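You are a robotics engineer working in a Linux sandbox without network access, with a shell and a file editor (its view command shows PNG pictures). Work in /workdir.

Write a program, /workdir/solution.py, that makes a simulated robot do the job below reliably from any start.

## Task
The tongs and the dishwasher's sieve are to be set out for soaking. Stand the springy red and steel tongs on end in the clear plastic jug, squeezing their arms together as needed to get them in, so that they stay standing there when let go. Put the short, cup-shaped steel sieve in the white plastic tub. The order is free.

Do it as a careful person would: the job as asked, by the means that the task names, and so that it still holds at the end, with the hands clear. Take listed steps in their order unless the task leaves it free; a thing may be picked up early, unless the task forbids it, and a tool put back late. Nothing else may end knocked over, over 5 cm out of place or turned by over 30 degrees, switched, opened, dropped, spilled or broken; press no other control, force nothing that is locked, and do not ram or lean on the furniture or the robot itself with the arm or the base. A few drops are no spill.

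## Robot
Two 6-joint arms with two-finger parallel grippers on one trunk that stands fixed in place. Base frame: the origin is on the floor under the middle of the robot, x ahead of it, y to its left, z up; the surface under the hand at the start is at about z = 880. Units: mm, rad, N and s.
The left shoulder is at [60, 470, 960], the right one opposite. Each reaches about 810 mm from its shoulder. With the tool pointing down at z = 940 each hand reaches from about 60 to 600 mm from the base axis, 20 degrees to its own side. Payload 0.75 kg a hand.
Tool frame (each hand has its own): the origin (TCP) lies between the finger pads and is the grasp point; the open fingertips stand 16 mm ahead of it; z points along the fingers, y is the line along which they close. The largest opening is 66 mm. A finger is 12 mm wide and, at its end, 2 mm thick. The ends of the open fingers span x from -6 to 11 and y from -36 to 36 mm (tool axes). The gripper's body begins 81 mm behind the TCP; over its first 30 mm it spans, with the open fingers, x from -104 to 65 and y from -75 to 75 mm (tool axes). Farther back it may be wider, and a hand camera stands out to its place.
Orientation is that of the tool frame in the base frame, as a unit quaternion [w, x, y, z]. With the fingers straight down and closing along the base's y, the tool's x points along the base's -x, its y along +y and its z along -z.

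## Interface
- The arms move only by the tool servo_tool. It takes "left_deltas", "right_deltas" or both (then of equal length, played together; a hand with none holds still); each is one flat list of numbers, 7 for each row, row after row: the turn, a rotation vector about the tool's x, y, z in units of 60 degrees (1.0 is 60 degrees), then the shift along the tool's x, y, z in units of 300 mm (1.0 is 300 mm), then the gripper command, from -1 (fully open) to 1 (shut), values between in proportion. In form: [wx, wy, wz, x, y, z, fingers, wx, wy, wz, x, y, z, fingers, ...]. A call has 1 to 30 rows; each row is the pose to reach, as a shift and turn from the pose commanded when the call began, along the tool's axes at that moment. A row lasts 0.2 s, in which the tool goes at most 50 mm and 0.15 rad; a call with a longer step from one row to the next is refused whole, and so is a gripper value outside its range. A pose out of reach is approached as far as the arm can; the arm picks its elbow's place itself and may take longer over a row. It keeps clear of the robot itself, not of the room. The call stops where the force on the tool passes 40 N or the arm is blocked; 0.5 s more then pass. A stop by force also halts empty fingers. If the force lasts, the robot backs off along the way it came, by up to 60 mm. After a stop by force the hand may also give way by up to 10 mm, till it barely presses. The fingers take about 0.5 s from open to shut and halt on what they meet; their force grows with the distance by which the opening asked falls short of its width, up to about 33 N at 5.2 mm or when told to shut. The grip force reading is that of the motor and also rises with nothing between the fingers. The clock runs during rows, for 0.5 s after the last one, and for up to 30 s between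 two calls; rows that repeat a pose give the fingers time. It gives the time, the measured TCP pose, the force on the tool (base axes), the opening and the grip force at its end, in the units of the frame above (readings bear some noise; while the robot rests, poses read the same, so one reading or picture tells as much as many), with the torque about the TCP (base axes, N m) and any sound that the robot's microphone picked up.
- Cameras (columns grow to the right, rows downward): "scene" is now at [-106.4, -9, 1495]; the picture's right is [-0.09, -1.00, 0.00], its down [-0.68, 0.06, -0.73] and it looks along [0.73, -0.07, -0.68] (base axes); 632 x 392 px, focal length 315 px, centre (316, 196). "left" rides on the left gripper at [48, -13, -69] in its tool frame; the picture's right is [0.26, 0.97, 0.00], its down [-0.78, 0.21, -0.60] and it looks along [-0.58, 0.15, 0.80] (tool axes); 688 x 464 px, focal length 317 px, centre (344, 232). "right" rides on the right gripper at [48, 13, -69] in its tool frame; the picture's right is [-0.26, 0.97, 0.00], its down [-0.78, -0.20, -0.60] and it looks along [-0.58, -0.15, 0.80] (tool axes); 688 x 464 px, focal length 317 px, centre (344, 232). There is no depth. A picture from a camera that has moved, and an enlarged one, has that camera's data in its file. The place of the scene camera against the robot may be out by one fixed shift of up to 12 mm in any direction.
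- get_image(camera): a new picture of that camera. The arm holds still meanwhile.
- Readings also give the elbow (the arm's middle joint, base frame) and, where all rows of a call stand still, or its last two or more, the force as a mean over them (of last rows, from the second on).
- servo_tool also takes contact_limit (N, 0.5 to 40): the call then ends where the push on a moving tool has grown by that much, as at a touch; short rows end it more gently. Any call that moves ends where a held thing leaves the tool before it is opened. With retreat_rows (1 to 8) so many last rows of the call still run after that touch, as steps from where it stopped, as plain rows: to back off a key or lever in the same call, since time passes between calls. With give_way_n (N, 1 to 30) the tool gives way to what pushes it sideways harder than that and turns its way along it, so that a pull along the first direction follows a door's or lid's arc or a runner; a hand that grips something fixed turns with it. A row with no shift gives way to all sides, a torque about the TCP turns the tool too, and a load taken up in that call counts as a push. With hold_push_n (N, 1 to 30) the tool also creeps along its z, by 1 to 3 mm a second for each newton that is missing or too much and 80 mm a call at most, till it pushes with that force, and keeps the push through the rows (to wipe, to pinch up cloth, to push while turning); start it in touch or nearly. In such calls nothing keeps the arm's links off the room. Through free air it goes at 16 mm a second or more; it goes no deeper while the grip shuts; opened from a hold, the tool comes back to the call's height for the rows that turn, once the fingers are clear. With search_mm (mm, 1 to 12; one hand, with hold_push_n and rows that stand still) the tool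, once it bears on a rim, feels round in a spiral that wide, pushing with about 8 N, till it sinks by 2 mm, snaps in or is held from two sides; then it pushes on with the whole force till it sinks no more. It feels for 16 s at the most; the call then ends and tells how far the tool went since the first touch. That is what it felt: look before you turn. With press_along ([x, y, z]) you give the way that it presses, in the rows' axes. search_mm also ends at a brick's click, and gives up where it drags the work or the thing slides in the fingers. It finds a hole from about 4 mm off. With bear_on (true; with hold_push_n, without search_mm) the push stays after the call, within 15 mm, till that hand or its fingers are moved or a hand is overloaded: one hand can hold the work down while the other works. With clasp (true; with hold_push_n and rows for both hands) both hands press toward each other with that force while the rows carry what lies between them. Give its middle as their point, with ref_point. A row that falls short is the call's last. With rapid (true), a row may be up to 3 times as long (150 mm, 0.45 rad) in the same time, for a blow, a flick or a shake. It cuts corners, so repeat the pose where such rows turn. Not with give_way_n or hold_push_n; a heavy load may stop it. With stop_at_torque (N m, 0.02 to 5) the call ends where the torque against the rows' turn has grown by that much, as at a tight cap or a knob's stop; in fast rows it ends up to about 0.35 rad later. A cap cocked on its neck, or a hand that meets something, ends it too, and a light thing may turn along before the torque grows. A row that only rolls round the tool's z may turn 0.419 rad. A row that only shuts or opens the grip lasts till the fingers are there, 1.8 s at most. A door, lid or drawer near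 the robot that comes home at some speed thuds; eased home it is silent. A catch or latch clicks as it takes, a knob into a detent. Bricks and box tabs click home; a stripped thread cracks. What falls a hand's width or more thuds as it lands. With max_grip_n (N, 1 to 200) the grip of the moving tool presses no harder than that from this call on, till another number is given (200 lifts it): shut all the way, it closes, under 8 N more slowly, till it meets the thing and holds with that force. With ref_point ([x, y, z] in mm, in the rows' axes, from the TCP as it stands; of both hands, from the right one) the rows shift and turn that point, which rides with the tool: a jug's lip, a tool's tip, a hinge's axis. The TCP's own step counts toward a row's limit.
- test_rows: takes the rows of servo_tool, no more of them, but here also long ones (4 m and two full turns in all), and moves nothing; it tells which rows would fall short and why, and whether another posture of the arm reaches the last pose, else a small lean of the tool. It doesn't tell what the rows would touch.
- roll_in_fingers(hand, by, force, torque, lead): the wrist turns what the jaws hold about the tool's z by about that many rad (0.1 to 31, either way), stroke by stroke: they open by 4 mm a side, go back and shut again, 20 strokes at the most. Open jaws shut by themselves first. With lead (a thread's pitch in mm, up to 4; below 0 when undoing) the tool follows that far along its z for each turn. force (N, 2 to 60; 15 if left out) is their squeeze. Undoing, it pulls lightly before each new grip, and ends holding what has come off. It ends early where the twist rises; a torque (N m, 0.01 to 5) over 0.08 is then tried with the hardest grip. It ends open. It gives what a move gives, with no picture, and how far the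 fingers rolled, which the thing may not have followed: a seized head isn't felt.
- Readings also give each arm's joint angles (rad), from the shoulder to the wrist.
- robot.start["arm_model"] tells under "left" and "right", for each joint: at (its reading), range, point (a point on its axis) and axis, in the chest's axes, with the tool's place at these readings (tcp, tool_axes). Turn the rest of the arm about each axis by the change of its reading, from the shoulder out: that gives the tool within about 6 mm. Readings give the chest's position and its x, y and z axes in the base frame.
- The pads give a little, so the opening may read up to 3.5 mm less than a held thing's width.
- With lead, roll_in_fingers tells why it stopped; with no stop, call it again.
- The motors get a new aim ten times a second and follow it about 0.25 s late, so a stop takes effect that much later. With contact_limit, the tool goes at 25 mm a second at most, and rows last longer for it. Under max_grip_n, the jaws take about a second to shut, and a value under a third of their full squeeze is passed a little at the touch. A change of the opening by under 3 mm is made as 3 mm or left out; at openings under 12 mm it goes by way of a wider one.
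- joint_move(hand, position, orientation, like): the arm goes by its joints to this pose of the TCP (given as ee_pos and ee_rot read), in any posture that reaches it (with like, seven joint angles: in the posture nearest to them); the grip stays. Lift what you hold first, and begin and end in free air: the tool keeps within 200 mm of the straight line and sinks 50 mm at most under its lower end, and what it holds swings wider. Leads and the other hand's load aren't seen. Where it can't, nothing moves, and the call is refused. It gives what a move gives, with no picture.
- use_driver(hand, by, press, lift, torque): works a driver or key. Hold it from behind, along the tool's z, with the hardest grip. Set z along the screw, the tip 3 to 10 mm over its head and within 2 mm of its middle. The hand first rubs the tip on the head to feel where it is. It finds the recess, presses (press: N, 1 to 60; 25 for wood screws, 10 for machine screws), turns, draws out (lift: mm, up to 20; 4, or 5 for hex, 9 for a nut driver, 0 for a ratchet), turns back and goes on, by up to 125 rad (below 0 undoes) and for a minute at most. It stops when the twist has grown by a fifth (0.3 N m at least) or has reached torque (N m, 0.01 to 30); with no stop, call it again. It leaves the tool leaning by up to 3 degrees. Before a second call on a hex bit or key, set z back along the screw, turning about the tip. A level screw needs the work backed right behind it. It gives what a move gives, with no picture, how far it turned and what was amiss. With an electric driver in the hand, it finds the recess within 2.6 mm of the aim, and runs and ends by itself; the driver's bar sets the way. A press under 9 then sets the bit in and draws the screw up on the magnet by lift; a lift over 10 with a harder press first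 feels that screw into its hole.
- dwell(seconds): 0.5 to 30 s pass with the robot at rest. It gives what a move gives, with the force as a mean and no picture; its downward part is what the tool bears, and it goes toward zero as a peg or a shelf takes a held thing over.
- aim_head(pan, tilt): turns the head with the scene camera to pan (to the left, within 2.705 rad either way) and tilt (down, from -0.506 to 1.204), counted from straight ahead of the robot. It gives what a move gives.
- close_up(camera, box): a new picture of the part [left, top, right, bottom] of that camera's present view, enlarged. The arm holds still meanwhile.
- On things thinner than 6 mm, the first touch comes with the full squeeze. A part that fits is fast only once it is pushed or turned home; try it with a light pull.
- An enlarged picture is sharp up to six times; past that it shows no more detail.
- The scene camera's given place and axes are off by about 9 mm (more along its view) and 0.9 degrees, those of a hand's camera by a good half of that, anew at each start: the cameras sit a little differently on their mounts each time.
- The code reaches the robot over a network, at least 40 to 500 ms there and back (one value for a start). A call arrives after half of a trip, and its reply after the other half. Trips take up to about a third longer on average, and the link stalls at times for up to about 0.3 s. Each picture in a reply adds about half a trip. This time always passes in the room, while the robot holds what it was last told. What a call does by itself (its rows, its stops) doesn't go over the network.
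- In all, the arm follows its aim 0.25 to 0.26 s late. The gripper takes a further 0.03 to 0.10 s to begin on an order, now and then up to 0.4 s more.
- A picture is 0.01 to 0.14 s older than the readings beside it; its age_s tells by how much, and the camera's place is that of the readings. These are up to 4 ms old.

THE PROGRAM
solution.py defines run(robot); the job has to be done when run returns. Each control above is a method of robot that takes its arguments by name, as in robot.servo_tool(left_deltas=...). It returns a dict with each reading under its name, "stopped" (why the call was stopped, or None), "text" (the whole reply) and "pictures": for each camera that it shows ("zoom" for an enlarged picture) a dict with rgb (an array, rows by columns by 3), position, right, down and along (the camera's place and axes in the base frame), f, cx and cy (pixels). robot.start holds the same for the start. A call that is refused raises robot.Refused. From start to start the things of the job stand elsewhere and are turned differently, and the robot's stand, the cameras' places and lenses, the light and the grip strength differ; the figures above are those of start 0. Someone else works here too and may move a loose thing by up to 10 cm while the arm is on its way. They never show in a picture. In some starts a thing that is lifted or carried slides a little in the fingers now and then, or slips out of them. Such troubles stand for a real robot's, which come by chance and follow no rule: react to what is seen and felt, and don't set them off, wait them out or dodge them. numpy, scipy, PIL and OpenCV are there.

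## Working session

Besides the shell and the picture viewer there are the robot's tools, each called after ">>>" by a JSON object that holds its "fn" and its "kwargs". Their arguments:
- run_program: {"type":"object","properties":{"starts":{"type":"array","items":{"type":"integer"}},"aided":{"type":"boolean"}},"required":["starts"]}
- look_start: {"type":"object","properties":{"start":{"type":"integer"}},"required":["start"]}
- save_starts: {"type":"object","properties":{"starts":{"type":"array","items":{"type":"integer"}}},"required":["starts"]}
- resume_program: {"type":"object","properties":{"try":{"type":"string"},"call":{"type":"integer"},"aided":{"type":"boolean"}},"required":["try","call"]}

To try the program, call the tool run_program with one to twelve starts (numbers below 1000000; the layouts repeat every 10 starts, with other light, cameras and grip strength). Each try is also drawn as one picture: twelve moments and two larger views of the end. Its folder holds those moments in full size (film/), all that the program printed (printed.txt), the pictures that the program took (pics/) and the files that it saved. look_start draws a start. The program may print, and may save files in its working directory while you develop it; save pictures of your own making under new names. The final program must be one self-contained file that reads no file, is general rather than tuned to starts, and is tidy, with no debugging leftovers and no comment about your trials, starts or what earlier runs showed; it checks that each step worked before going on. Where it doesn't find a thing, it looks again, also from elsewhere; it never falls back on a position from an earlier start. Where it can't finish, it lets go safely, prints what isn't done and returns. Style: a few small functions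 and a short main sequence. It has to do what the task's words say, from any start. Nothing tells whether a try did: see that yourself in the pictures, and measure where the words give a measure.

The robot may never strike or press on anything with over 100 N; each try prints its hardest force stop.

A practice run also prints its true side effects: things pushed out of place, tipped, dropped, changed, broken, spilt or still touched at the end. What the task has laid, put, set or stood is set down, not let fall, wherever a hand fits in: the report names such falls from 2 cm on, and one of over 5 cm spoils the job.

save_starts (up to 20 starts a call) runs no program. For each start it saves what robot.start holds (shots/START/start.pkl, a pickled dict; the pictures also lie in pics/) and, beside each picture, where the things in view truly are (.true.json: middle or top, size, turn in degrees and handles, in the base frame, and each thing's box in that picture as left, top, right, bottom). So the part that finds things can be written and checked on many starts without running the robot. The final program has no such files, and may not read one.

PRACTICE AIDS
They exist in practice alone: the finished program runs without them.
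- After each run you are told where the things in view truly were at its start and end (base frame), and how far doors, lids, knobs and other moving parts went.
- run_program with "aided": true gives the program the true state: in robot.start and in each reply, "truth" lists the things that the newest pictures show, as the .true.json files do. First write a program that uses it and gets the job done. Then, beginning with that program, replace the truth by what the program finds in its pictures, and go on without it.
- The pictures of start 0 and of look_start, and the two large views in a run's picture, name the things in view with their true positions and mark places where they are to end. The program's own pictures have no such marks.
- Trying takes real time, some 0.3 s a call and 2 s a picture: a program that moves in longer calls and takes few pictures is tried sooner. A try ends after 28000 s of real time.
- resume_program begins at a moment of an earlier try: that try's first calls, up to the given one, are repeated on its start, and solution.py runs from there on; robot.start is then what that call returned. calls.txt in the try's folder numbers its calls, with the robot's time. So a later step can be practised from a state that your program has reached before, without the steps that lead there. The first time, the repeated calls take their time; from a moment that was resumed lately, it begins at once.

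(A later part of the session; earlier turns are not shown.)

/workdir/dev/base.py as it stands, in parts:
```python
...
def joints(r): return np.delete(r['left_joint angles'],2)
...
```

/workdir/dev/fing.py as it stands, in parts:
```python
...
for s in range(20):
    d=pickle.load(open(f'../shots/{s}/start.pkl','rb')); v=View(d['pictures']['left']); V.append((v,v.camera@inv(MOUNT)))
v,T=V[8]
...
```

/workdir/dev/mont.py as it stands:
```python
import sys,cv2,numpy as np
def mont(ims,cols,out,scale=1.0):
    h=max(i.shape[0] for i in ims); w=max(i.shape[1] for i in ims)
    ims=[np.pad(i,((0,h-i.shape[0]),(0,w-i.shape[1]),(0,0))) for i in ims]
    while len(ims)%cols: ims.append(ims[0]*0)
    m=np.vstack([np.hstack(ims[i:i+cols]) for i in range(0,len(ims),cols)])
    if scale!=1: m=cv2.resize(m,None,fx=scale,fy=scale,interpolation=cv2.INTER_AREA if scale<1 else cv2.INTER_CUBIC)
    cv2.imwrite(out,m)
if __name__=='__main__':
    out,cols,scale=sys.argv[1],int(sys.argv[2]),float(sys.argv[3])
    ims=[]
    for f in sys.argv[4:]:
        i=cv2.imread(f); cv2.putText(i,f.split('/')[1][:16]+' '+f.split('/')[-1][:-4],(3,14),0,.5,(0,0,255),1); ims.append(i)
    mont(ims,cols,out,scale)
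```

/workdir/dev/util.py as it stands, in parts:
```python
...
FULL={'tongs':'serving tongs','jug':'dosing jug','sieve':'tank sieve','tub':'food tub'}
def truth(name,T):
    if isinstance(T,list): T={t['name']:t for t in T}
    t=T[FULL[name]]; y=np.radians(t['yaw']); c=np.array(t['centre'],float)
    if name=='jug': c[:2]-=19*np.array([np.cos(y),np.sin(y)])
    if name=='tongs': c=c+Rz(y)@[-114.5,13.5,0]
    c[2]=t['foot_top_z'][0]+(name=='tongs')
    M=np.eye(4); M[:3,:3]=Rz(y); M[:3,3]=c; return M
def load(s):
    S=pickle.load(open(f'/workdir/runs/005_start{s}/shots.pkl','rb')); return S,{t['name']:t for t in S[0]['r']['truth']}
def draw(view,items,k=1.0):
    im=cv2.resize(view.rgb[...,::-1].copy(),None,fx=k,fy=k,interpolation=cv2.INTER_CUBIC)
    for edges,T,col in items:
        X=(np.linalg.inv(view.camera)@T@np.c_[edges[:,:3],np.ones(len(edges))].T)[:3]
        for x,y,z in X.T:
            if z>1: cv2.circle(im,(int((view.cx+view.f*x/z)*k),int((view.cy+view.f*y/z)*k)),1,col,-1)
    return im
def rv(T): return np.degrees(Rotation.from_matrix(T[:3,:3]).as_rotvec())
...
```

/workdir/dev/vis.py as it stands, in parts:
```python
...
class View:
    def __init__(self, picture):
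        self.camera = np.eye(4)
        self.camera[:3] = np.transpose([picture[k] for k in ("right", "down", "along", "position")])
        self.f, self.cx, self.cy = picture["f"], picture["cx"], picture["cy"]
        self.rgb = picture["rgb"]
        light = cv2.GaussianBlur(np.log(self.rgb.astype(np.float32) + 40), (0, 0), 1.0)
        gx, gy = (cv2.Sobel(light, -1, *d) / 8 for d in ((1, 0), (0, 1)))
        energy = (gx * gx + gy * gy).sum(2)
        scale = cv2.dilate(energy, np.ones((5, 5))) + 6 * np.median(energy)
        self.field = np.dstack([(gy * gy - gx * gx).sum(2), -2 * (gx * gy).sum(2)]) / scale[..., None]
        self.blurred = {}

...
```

```bash
cd /workdir/dev; cat > main.py <<'EOF'
"""Sets the sieve in the tub and stands the tongs in the jug, with the left arm.

Things are found by laying their outlines on the edges in the pictures. The same outlines, seen by the scene
camera and the hand camera, calibrate the cameras and the joints. Lengths are in mm, poses are 4 x 4 matrices.
"""
from collections import namedtuple

import cv2
import numpy as np
from numpy.linalg import inv, norm
from scipy.optimize import least_squares
from scipy.spatial.transform import Rotation

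BOARD = 868.0  # height of the drainboard
X, Y, Z = np.eye(3)
rng = np.random.default_rng(0)


class Setback(Exception):
    """A step did not go as planned, so the things have to be looked at anew."""


# ---------------------------------------------------------------- geometry

def frame(shift=(0, 0, 0), turn=(0, 0, 0)):
    """Poses from shifts and rotation vectors (one or many)."""
    shift, turn = np.broadcast_arrays(np.asarray(shift, float), np.asarray(turn, float))
    pose = np.zeros(shift.shape[:-1] + (4, 4))
    pose[..., :3, :3] = Rotation.from_rotvec(turn.reshape(-1, 3).copy()).as_matrix().reshape(shift.shape + (3,))
    pose[..., :3, 3], pose[..., 3, 3] = shift, 1
    return pose


def nudge(x):
    return frame(x[..., :3], x[..., 3:])


def slide(axis, length):
    return frame(np.multiply.outer(length, axis))


def spin(axis, angle):
    return frame(turn=np.multiply.outer(angle, axis))


def apply(pose, points):
    return points[..., :3] @ np.swapaxes(pose[..., :3, :3], -1, -2) + pose[..., None, :3, 3]


def turn_of(pose):
    return Rotation.from_matrix(pose[..., :3, :3]).as_rotvec()


def gap(a, b):
    """Distance and angle between poses."""
    return norm(a[..., :3, 3] - b[..., :3, 3], axis=-1), norm(turn_of(inv(a) @ b), axis=-1)


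def optimise(score, size, rounds=12, count=1200):
    """Cross-entropy search for the best x, beginning with a standard normal spread."""
    mean, root = np.zeros(size), np.eye(size)
    for step in range(rounds):
        x = mean + rng.normal(size=(count * (1 if step else 4), size)) @ root.T
        best = x[np.argsort(-score(x))[:max(count // 30, 2 * size)]]
        mean = best.mean(0)
        root = np.linalg.cholesky(.85 * np.cov(best.T) + .15 * root @ root.T)
    return best[0]


# ---------------------------------------------------------------- shapes
# An outline lists points with their tangents, in the thing's own frame, as seen from the place `eye`.

def line(a, b, n):
    a, b = np.array(a, float), np.array(b, float)
    return np.c_[a + np.outer((np.arange(n) + .5) / n, b - a), np.tile((b - a) / norm(b - a), (n, 1))]


def arc(r, z, middle, half, n, x=0, y=0):
    a = middle + half * (2 * np.arange(n) + 1 - n) / n
    return np.c_[x + r * np.cos(a), y + r * np.sin(a), np.full(n, z), -np.sin(a), np.cos(a), np.zeros(n)]


def flanks(eye, r0, z0, r1, z1, n):
    r = r0 + (r1 - r0) * (eye[2] - z0) / (z1 - z0)
    half = np.arccos(np.clip(r / np.hypot(*eye[:2]), -1, 1))
    ends = np.exp(1j * (np.arctan2(eye[1], eye[0]) + np.array([-half, half])))
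    return [line([r0 * e.real, r0 * e.imag, z0], [r1 * e.real, r1 * e.imag, z1], n) for e in ends]


def wire(eye, r, corners):
    edges = []
    for a, b in zip(np.array(corners), np.array(corners[1:])):
        side = np.cross(b - a, eye - a)
        edges += [line(a + s * side / norm(side), b + s * side / norm(side), int(norm(b - a) / 5)) for s in (r, -r)]
    return edges


def rounded(a, b, r, z):
    corners = [arc(r, z, np.arctan2(t, s), np.pi / 4, 5, s * (a - r), t * (b - r)) for s in (1, -1) for t in (1, -1)]
    return (corners + [line([s, r - b, z], [s, b - r, z], 8) for s in (a, -a)]
            + [line([r - a, s, z], [a - r, s, z], 8) for s in (b, -b)])


def cup_outline(eye):
    return [arc(38, 60, 0, np.pi, 56), *flanks(eye, 38.5, 14, 38.5, 58, 8)]


def bail_outline(eye):
    return wire(eye, 2.3, [[-38, 0, 60], [-29, 0, 85.5], [29, 0, 85.5], [38, 0, 60]])


def jug_outline(eye):
    near = np.arctan2(eye[1], eye[0])
    return [arc(55, 140, 0, np.pi, 48), arc(48, 0, near, 1.4, 16), arc(46.3, 3, near + np.pi, 1.2, 16),
            *flanks(eye, 48, 0, 55, 140, 16)]


def handle_outline(eye):
    return wire(eye, 5, [[58, 0, 120], [87, 0, 117], [87, 0, 48], [55, 0, 32]])


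def tub_outline(eye):
    return rounded(88, 81, 32, 64) + rounded(75, 68.3, 20, 65)


def tongs_outline(eye, spread=.12):
    edges = [arc(7.4, 20, 0, np.pi, 12)]
    for side in (1, -1):
        def at(x, z):
            return [x, side * (5 + spread * x), z]
        edges += [line(at(12, z), at(237, z), 18) for z in (1, 17.5)] + [line(at(237, 2), at(237, 16), 5)]
        edges += [line(at(x, 2), at(x, 16), 3) for x in (37, 137) if side * eye[1] > 0]
    return edges


def finger_outline(eye):
    return [line([a, s * 33, 16.7], [x, s * y, z], n) for s in (1, -1)
            for a, x, y, z, n in ((9.4, -1, 33, 16.7, 8), (-1, -13.2, 35.7, -23.3, 14), (9.4, 14.2, 42.2, -6, 14))]


# body: the main outline; extra: the part that tells how a round body is turned; yaws: the turns to search;
# solids: upright boxes as (x, half length, half width, corner radius, foot, top); middle: the point to look at.
Shape = namedtuple("Shape", "body extra yaws solids middle")
SHAPES = {
    "sieve": Shape(cup_outline, bail_outline, [0], [(0, 39, 39, 39, 0, 60), (0, 36, 3, 3, 60, 89)], (0, 0, 45)),
    "tub": Shape(tub_outline, None, range(0, 180, 6), [(0, 88, 81, 30, 0, 65)], (0, 0, 40)),
    "jug": Shape(jug_outline, handle_outline, [0], [(-4, 60, 56, 55, 0, 140), (70, 24, 8, 7, 25, 127)], (0, 0, 70)),
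    "tongs": Shape(tongs_outline, None, range(0, 360, 3), [(115, 123, 30, 20, 0, 19)], (115, 0, 9)),
}


def whole(name):
    shape = SHAPES[name]
    return (lambda eye: shape.body(eye) + shape.extra(eye)) if name == "sieve" else shape.body


def middle(name, pose):
    return apply(pose, np.array([SHAPES[name].middle]))[0]


# ---------------------------------------------------------------- finding things in pictures

class View:
    """A picture as a field of edge directions, with its camera."""

    def __init__(self, picture, joints=None):
        self.given = np.eye(4)
        self.given[:3] = np.transpose([picture[key] for key in ("right", "down", "along", "position")])
        self.camera, self.joints, self.rgb = self.given, joints, picture["rgb"]
        self.f, self.centre = picture["f"], np.array([picture["cx"], picture["cy"]])
        light = cv2.GaussianBlur(np.log(self.rgb.astype(np.float32) + 40), (0, 0), 1.0)
        gx, gy = cv2.Sobel(light, -1, 1, 0), cv2.Sobel(light, -1, 0, 1)
        energy = (gx * gx + gy * gy).sum(2)
        scale = cv2.dilate(energy, np.ones((5, 5))) + 6 * np.median(energy) + 1e-4
        self.field = np.dstack([(gy * gy - gx * gx).sum(2), -2 * (gx * gy).sum(2)]) / scale[..., None]
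        self.blurred = {}

    def outline(self, shape, pose):
        return np.vstack(shape((inv(pose) @ self.camera)[:3, 3]))

    def project(self, edges, poses):
        """Pixels (u, v) and directions (du, dv) of the edges, one row for each pose."""
        to_camera, edges = (inv(self.camera) @ poses).reshape(-1, 4, 4), edges.T
        x, y, z = (to_camera[:, i, :3] @ edges[:3] + to_camera[:, i, 3:] for i in range(3))
        dx, dy, dz = (to_camera[:, i, :3] @ edges[3:] for i in range(3))
        x, y = x / np.maximum(z, 1), y / np.maximum(z, 1)
        du, dv = dx - x * dz, dy - y * dz
        length = np.sqrt(du * du + dv * dv) + 1e-9
        return self.centre[0] + self.f * x, self.centre[1] + self.f * y, du / length, dv / length

    def response(self, u, v, du, dv, blur=1.0):
        """Near 1 where the picture has an edge of that direction, about 0 in clutter and on plain ground."""
        blur = 2 ** (round(2 * np.log2(np.clip(blur, .7, 16))) / 2)
        if blur not in self.blurred:
            self.blurred[blur] = cv2.GaussianBlur(self.field, (0, 0), blur) * np.float32(np.hypot(1, blur / 1.3))
        seen = cv2.remap(self.blurred[blur], np.float32(u - .5), np.float32(v - .5), cv2.INTER_LINEAR)
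        return seen[..., 0] * (du * du - dv * dv) + seen[..., 1] * 2 * du * dv

    def match(self, shape, pose, blur=1.0):
        return self.response(*self.project(self.outline(shape, pose), pose), blur).mean()

    def trace(self, shape, pose):
        """The outline's points that have an edge close by, with that edge's pixels and normals."""
        edges = self.outline(shape, pose)
        u, v, du, dv = (row[0] for row in self.project(edges, pose))
        steps = np.arange(-3, 3.1, .25)
        strength = self.response(u + np.outer(steps, dv), v - np.outer(steps, du), du, dv, .7)
        step, found = steps[strength.argmax(0)], strength.max(0) > .3
        return edges[found], np.array([u + step * dv, v - step * du, dv, -du])[:, found]


def fit(shape, views, pose, spread, pivot=None):
    """The pose near this one at which the outline fits the views best, and how well it fits.

    spread tells how far the thing may be shifted and turned, along and about the axes of pivot (or its own).
    """
    pivot = pose if pivot is None else pivot

    def placed(x):
        return pivot @ nudge(x * spread) @ (inv(pivot) @ pose)

    def score(x):
        total, poses = -.004 * (x * x).sum(1), placed(x)
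        for view in views:
            u, v, du, dv = view.project(view.outline(shape, placed(x.mean(0))), poses)
            scatter = np.median(np.hypot(u[:60].std(0), v[:60].std(0)))
            total += view.response(u, v, du, dv, .22 * scatter).mean(1) / len(views)
        return total

    best = placed(optimise(score, 6, rounds=14))
    return best, np.mean([view.match(shape, best) for view in views])


def sweep(shape, view, poses, keep=4):
    """The few best and distinct of many poses (rows of them share one outline)."""
    scores = np.array([view.response(*view.project(view.outline(shape, row[len(row) // 2])[::2], row), 2.8).mean(1)
                       for row in poses])
    poses, scores, best = poses.reshape(-1, 4, 4), scores.ravel(), []
    for _ in range(keep):
        best.append(poses[scores.argmax()])
        scores[norm(poses[:, :3, 3] - best[-1][:3, 3], axis=1) < 15] = -1
    return best


def search(name, view):
    """Where on the drainboard the picture most likely shows this thing."""
    shape, guesses = SHAPES[name], []
    ys, xs = np.meshgrid(np.arange(-240, 420, 5.), np.arange(280, 820, 5.), indexing="ij")
    spots = frame(np.stack([xs, ys, np.full_like(xs, BOARD)], -1)).reshape(4, -1, 4, 4)
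    for yaw in np.radians(shape.yaws):
        guesses += sweep(shape.body, view, spots @ spin(Z, yaw), keep=1 if len(shape.yaws) > 1 else 5)
    guesses.sort(key=lambda pose: -view.match(shape.body, pose, 2.8))
    turn = .03 if shape.extra is None else 0
    return max((fit(shape.body, [view], pose, [4, 4, 4, .005, .005, turn]) for pose in guesses[:5]), key=lambda f: f[1])[0]


def refine(name, views, pose, spread):
    """Fits a thing closely; a round one is also turned until its bail or handle fits."""
    shape = SHAPES[name]
    if shape.extra is None:
        return fit(shape.body, views, pose, spread)
    pose, quality = fit(shape.body, views, pose, np.multiply(spread, [1, 1, 1, 1, 1, 0]))
    turned = pose @ spin(Z, np.radians(np.arange(0, 360, 2)))
    return max(turned, key=lambda p: sum(view.match(shape.extra, p, 1.4) for view in views)), quality


# ---------------------------------------------------------------- the arm's geometry

SHOULDER = np.array([60.0, 470.0, 960.0])
UPPER, FORE, HAND, CRANK = np.hypot(300, 60), 300.0, 199.7, np.arctan2(60, 300)
MOUNT = frame([47.8, -12.7, -68.2], Rotation.from_matrix(
    [[.256, -.776, -.577], [.967, .205, .153], [0, -.597, .802]]).as_rotvec())  # the hand camera on the tool
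LOW = np.array([-2.9, -1.7, CRANK + .3, -2.85, .26, -2.85])  # joint ranges, short of a straight elbow or wrist
HIGH = np.array([2.9, 1.15, 2.7, 2.85, 2.05, 2.85])


def forward(q):
    """The tool's pose at these joint angles."""
    q = np.moveaxis(q, -1, 0)
    return (frame(SHOULDER) @ spin(-Z, q[0]) @ spin(Y, q[1] + CRANK) @ slide(Z, UPPER) @ spin(Y, q[2] - CRANK)
            @ slide(Z, FORE) @ spin(-Z, q[3]) @ spin(Y, q[4]) @ spin(-Z, q[5]) @ slide(Z, HAND))


def inverse(tool):
    """The joint angles for this pose; out of reach the elbow comes out straight."""
    x, y, z = np.moveaxis(tool[..., :3, 3] - HAND * tool[..., :3, 2] - SHOULDER, -1, 0)
    bend = np.arccos(np.clip((x * x + y * y + z * z - UPPER ** 2 - FORE ** 2) / (2 * UPPER * FORE), -1, 1))
    pan = -np.arctan2(y, x)
    lift = np.arctan2(np.hypot(x, y), z) - np.arctan2(FORE * np.sin(bend), UPPER + FORE * np.cos(bend))
    w = spin(Y, -lift - bend) @ spin(Z, pan) @ tool
    return np.stack([pan, lift - CRANK, bend + CRANK, -np.arctan2(w[..., 1, 2], w[..., 0, 2]),
                     np.arccos(np.clip(w[..., 2, 2], -1, 1)), -np.arctan2(w[..., 2, 1], -w[..., 2, 0])], -1)


def pointing(azimuth, tilt, roll=0.0):
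    """The tool tilted from straight down toward this azimuth, and rolled about its own axis."""
    return spin(Z, azimuth) @ spin(Y, np.pi - tilt) @ spin(Z, roll)


def bearing(pose):
    return np.arctan2(pose[1, 3] - SHOULDER[1], pose[0, 3] - SHOULDER[0])


def hand_balls(width):
    """The gripper as balls (x, y, z, radius), the fingers first."""
    fingers = [(3.5 + i * (3 + .14 * s), j * (width / 2 + 2 + .22 * s), 16.7 - s, 2 + .16 * s)
               for s in (2, 12, 25, 42, 62) for i in (1, -1) for j in (1, -1)]
    rail = [(x, y, -98, 21) for x in (-12, 12) for y in (-56, 0, 56)]
    return np.array(fingers + rail + [(53, -14, -75, 14), (-82, 0, -122, 36), (0, 0, -135, 40), (0, 0, -195, 45)])


def clearance(tools, balls, things):
    """For each tool pose and ball, the distance to the nearest thing or to the drainboard's raised edge."""
    points = apply(tools, balls)
    room = points[..., 2] - BOARD - 12
    for name, pose in things.items():
        x, y, z = np.moveaxis(apply(inv(pose), points), -1, 0)
        for centre, a, b, r, foot, top in SHAPES[name].solids:
            aside = np.hypot(np.maximum(abs(x - centre) - a + r, 0), np.maximum(abs(y) - b + r, 0)) - r
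            above = np.maximum(z - top, foot - z)
            outside = np.hypot(np.maximum(aside, 0), np.maximum(above, 0))
            room = np.minimum(room, outside + np.minimum(np.maximum(aside, above), 0))
    return room - balls[:, 3]


def crowding(room, wanted):
    """A cost that grows as the least room falls short of what is wanted."""
    return (np.maximum(wanted - room, 0).max(-1) / 10) ** 2


def strain(q):
    """A cost that grows near the ends of the joints' ranges, and is huge beyond them."""
    slack = np.minimum(q - LOW, HIGH - q).min(-1)
    return np.maximum(.2 - slack, 0) ** 2 * 15 + (slack < 0) * (100 - 100 * slack)


# ---------------------------------------------------------------- cameras and calibration

class Eyes:
    """Takes pictures, and keeps the errors of the joints, the hand camera and the scene camera."""
    DOUBT = np.array([.02, .025, .03, .045, .05, .08, 4, 4, 6, .008, .008, .008, 9, 9, 11, .011, .011, .011])

    def __init__(self, robot):
        self.robot, self.errors = robot, np.zeros(18)
        self.mount = inv(read_pose(robot.start)) @ View(robot.start["pictures"]["left"]).given

    def correct(self, view, errors=None):
        errors = self.errors if errors is None else errors
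        if view.joints is None:
            view.camera = view.given @ nudge(errors[12:])
        else:
            view.camera = forward(view.joints + errors[:6]) @ nudge(errors[6:12]) @ MOUNT
        return view

    def aim(self, pan):
        self.robot.aim_head(pan=pan, tilt=.76)
        self.wide = View(self.robot.get_image(camera="scene")["pictures"]["scene"])

    def scene(self, point, reach):
        """An enlarged picture that shows so many mm to either side of the point."""
        x, y, z = apply(inv(self.correct(self.wide).camera), np.array([point], float))[0]
        size = np.array(self.wide.rgb.shape[1::-1])
        half = size * np.clip(reach * self.wide.f / z / size[0], 1 / 12, 1 / 2)
        centre = np.clip(self.wide.centre + self.wide.f * np.array([x, y]) / z, half, size - half)
        box = np.r_[centre - half, centre + half].tolist()
        return self.correct(View(self.robot.close_up(camera="scene", box=box)["pictures"]["zoom"]))

    def hand(self):
        view = View(self.robot.get_image(camera="left")["pictures"]["left"])
        view.joints = inverse(view.given @ inv(self.mount))
        return self.correct(view)

    def adjust(self, sightings, things):
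        """Finds the errors, and the places of the things, that best explain the traced edges."""
        def poses(x):
            flat = x[18:].reshape(-1, 3) * [20, 20, .1]
            return {name: level(pose) @ frame([dx, dy, 0], yaw * Z) for (name, pose), (dx, dy, yaw) in zip(things.items(), flat)}

        def misfit(x):
            errors, places, misses = x[:18] * self.DOUBT, poses(x), [x]
            for view, traces in sightings:
                self.correct(view, errors)
                for name, (edges, (u, v, nu, nv)) in traces.items():
                    pose = forward(view.joints + errors[:6]) if name == "fingers" else places[name]
                    pu, pv = view.project(edges, pose)[:2]
                    misses.append(((pu[0] - u) * nu + (pv[0] - v) * nv) / 2)
            return np.concatenate(misses)

        x = least_squares(misfit, np.r_[self.errors / self.DOUBT, np.zeros(3 * len(things))], loss="soft_l1", max_nfev=15).x
        self.errors = x[:18] * self.DOUBT
        things.update(poses(x))


def level(pose):
    """This pose, set flat on the drainboard."""
    return frame([*pose[:2, 3], BOARD], np.arctan2(pose[1, 0], pose[0, 0]) * Z)


def read_pose(reply):
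    return frame(reply["left_ee_pos"], Rotation.from_quat(np.roll(reply["left_ee_rot"], -1)).as_rotvec())


def layout_outline(things):
    """The outlines of all things together, in the base frame."""
    def outline(eye):
        parts = [(np.vstack(whole(name)(apply(inv(pose), eye[None])[0])), pose) for name, pose in things.items()]
        return [np.c_[apply(pose, edges), edges[:, 3:] @ pose[:3, :3].T][::2] for edges, pose in parts]
    return outline


def sight_layout(eyes, view, things, doubt):
    """Lines the things up with a hand camera's picture and traces their edges and the fingers'."""
    tool = forward(view.joints + eyes.errors[:6])
    tries = [fit(layout_outline(things), [view], np.eye(4), [8, 8, 8, doubt, doubt, doubt], tool) for _ in range(3)]
    shift = max(tries, key=lambda f: f[1])[0]
    traces = {name: view.trace(whole(name), shift @ pose) for name, pose in things.items()}
    traces["fingers"] = view.trace(finger_outline, fit(finger_outline, [view], tool, [4, 4, 6, .005, .005, .005])[0])
    return view, traces
EOF
cat > t_find.py <<'EOF'
from main import *
from util import *
import time,main
class Rb: pass
ims=[]
for s in range(10):
    S,T=load(s); t0=time.time()
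    rb=Rb(); rb.start=pickle.load(open(f'../shots/{s}/start.pkl','rb')); eyes=Eyes(rb)
    over=View(S[1]['pic']); Zs={n:View([x for x in S if x['tag']==FULL[n]][0]['pic']) for n in SHAPES}
    things={}; sight=[]; msg=''
    for n in SHAPES:
        p=search(n,over); q0=over.match(SHAPES[n].body,p); p,ql=refine(n,[Zs[n]],p,[3,3,5,.01,.01,.02]); things[n]=p
        tr=truth(n,T); dy=rv(inv(tr)@p)[2]
        if n in('sieve','tub'): dy=(dy+90)%180-90
        msg+=f' {n} {q0:.2f} {ql:.2f} {p[:3,3]-tr[:3,3]} {dy:.0f};'
        sight.append((Zs[n],{n:Zs[n].trace(whole(n),p)}))
        if n in('jug','sieve') and s<4: ims.append(draw(Zs[n],[(Zs[n].outline(f,p),p,(0,255,0)) for f in SHAPES[n][:2]])[:,130:500])
    print(s,msg,round(time.time()-t0,1))
    eyes.adjust(sight,things)
    H={x['tag']:x['pic'] for x in S[6:]}
    def hv(tag):
        v=View(H[tag]); v.joints=inverse(v.given@inv(eyes.mount)); return eyes.correct(v)
    for k,tag in enumerate(['h_sieve','h_jug','h_tub2','h_tub3']):
        sight.append(sight_layout(eyes,hv(tag),things,.02 if k else .06)); eyes.adjust(sight,things)
    msg=''
    for tag in ['h_tub','h_jug2','h_tongs']:
        v=hv(tag); tool=forward(v.joints+eyes.errors[:6]); D,sc=fit(layout_outline(things),[v],np.eye(4),[4,4,4,.015,.015,.015],tool); msg+=f' {tag} {(D@tool-tool)[:3,3]} {rv(D)}'
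    print('   dq',np.degrees(eyes.errors[:6]),'things',[np.round(things[n][:2,3]-truth(n,T)[:2,3],1).tolist() for n in things],round(time.time()-t0,1)); print('  ',msg)
mont(ims,4,'a.png')
EOF
python3 t_find.py
```

```text
Traceback (most recent call last):
  File "/workdir/dev/t_find.py", line 17, in <module>
    if n in('jug','sieve') and s<4: ims.append(draw(Zs[n],[(Zs[n].outline(f,p),p,(0,255,0)) for f in SHAPES[n][:2]])[:,130:500])
                                               ~~~~^^^^^^^^^^^^^^^^^^^^^^^^^^^^^^^^^^^^^^^^^^^^^^^^^^^^^^^^^^^^^^^^^
  File "/workdir/dev/util.py", line 21, in draw
    if z>1: cv2.circle(im,(int((view.cx+view.f*x/z)*k),int((view.cy+view.f*y/z)*k)),1,col,-1)
                                ^^^^^^^
AttributeError: 'View' object has no attribute 'cx'
```

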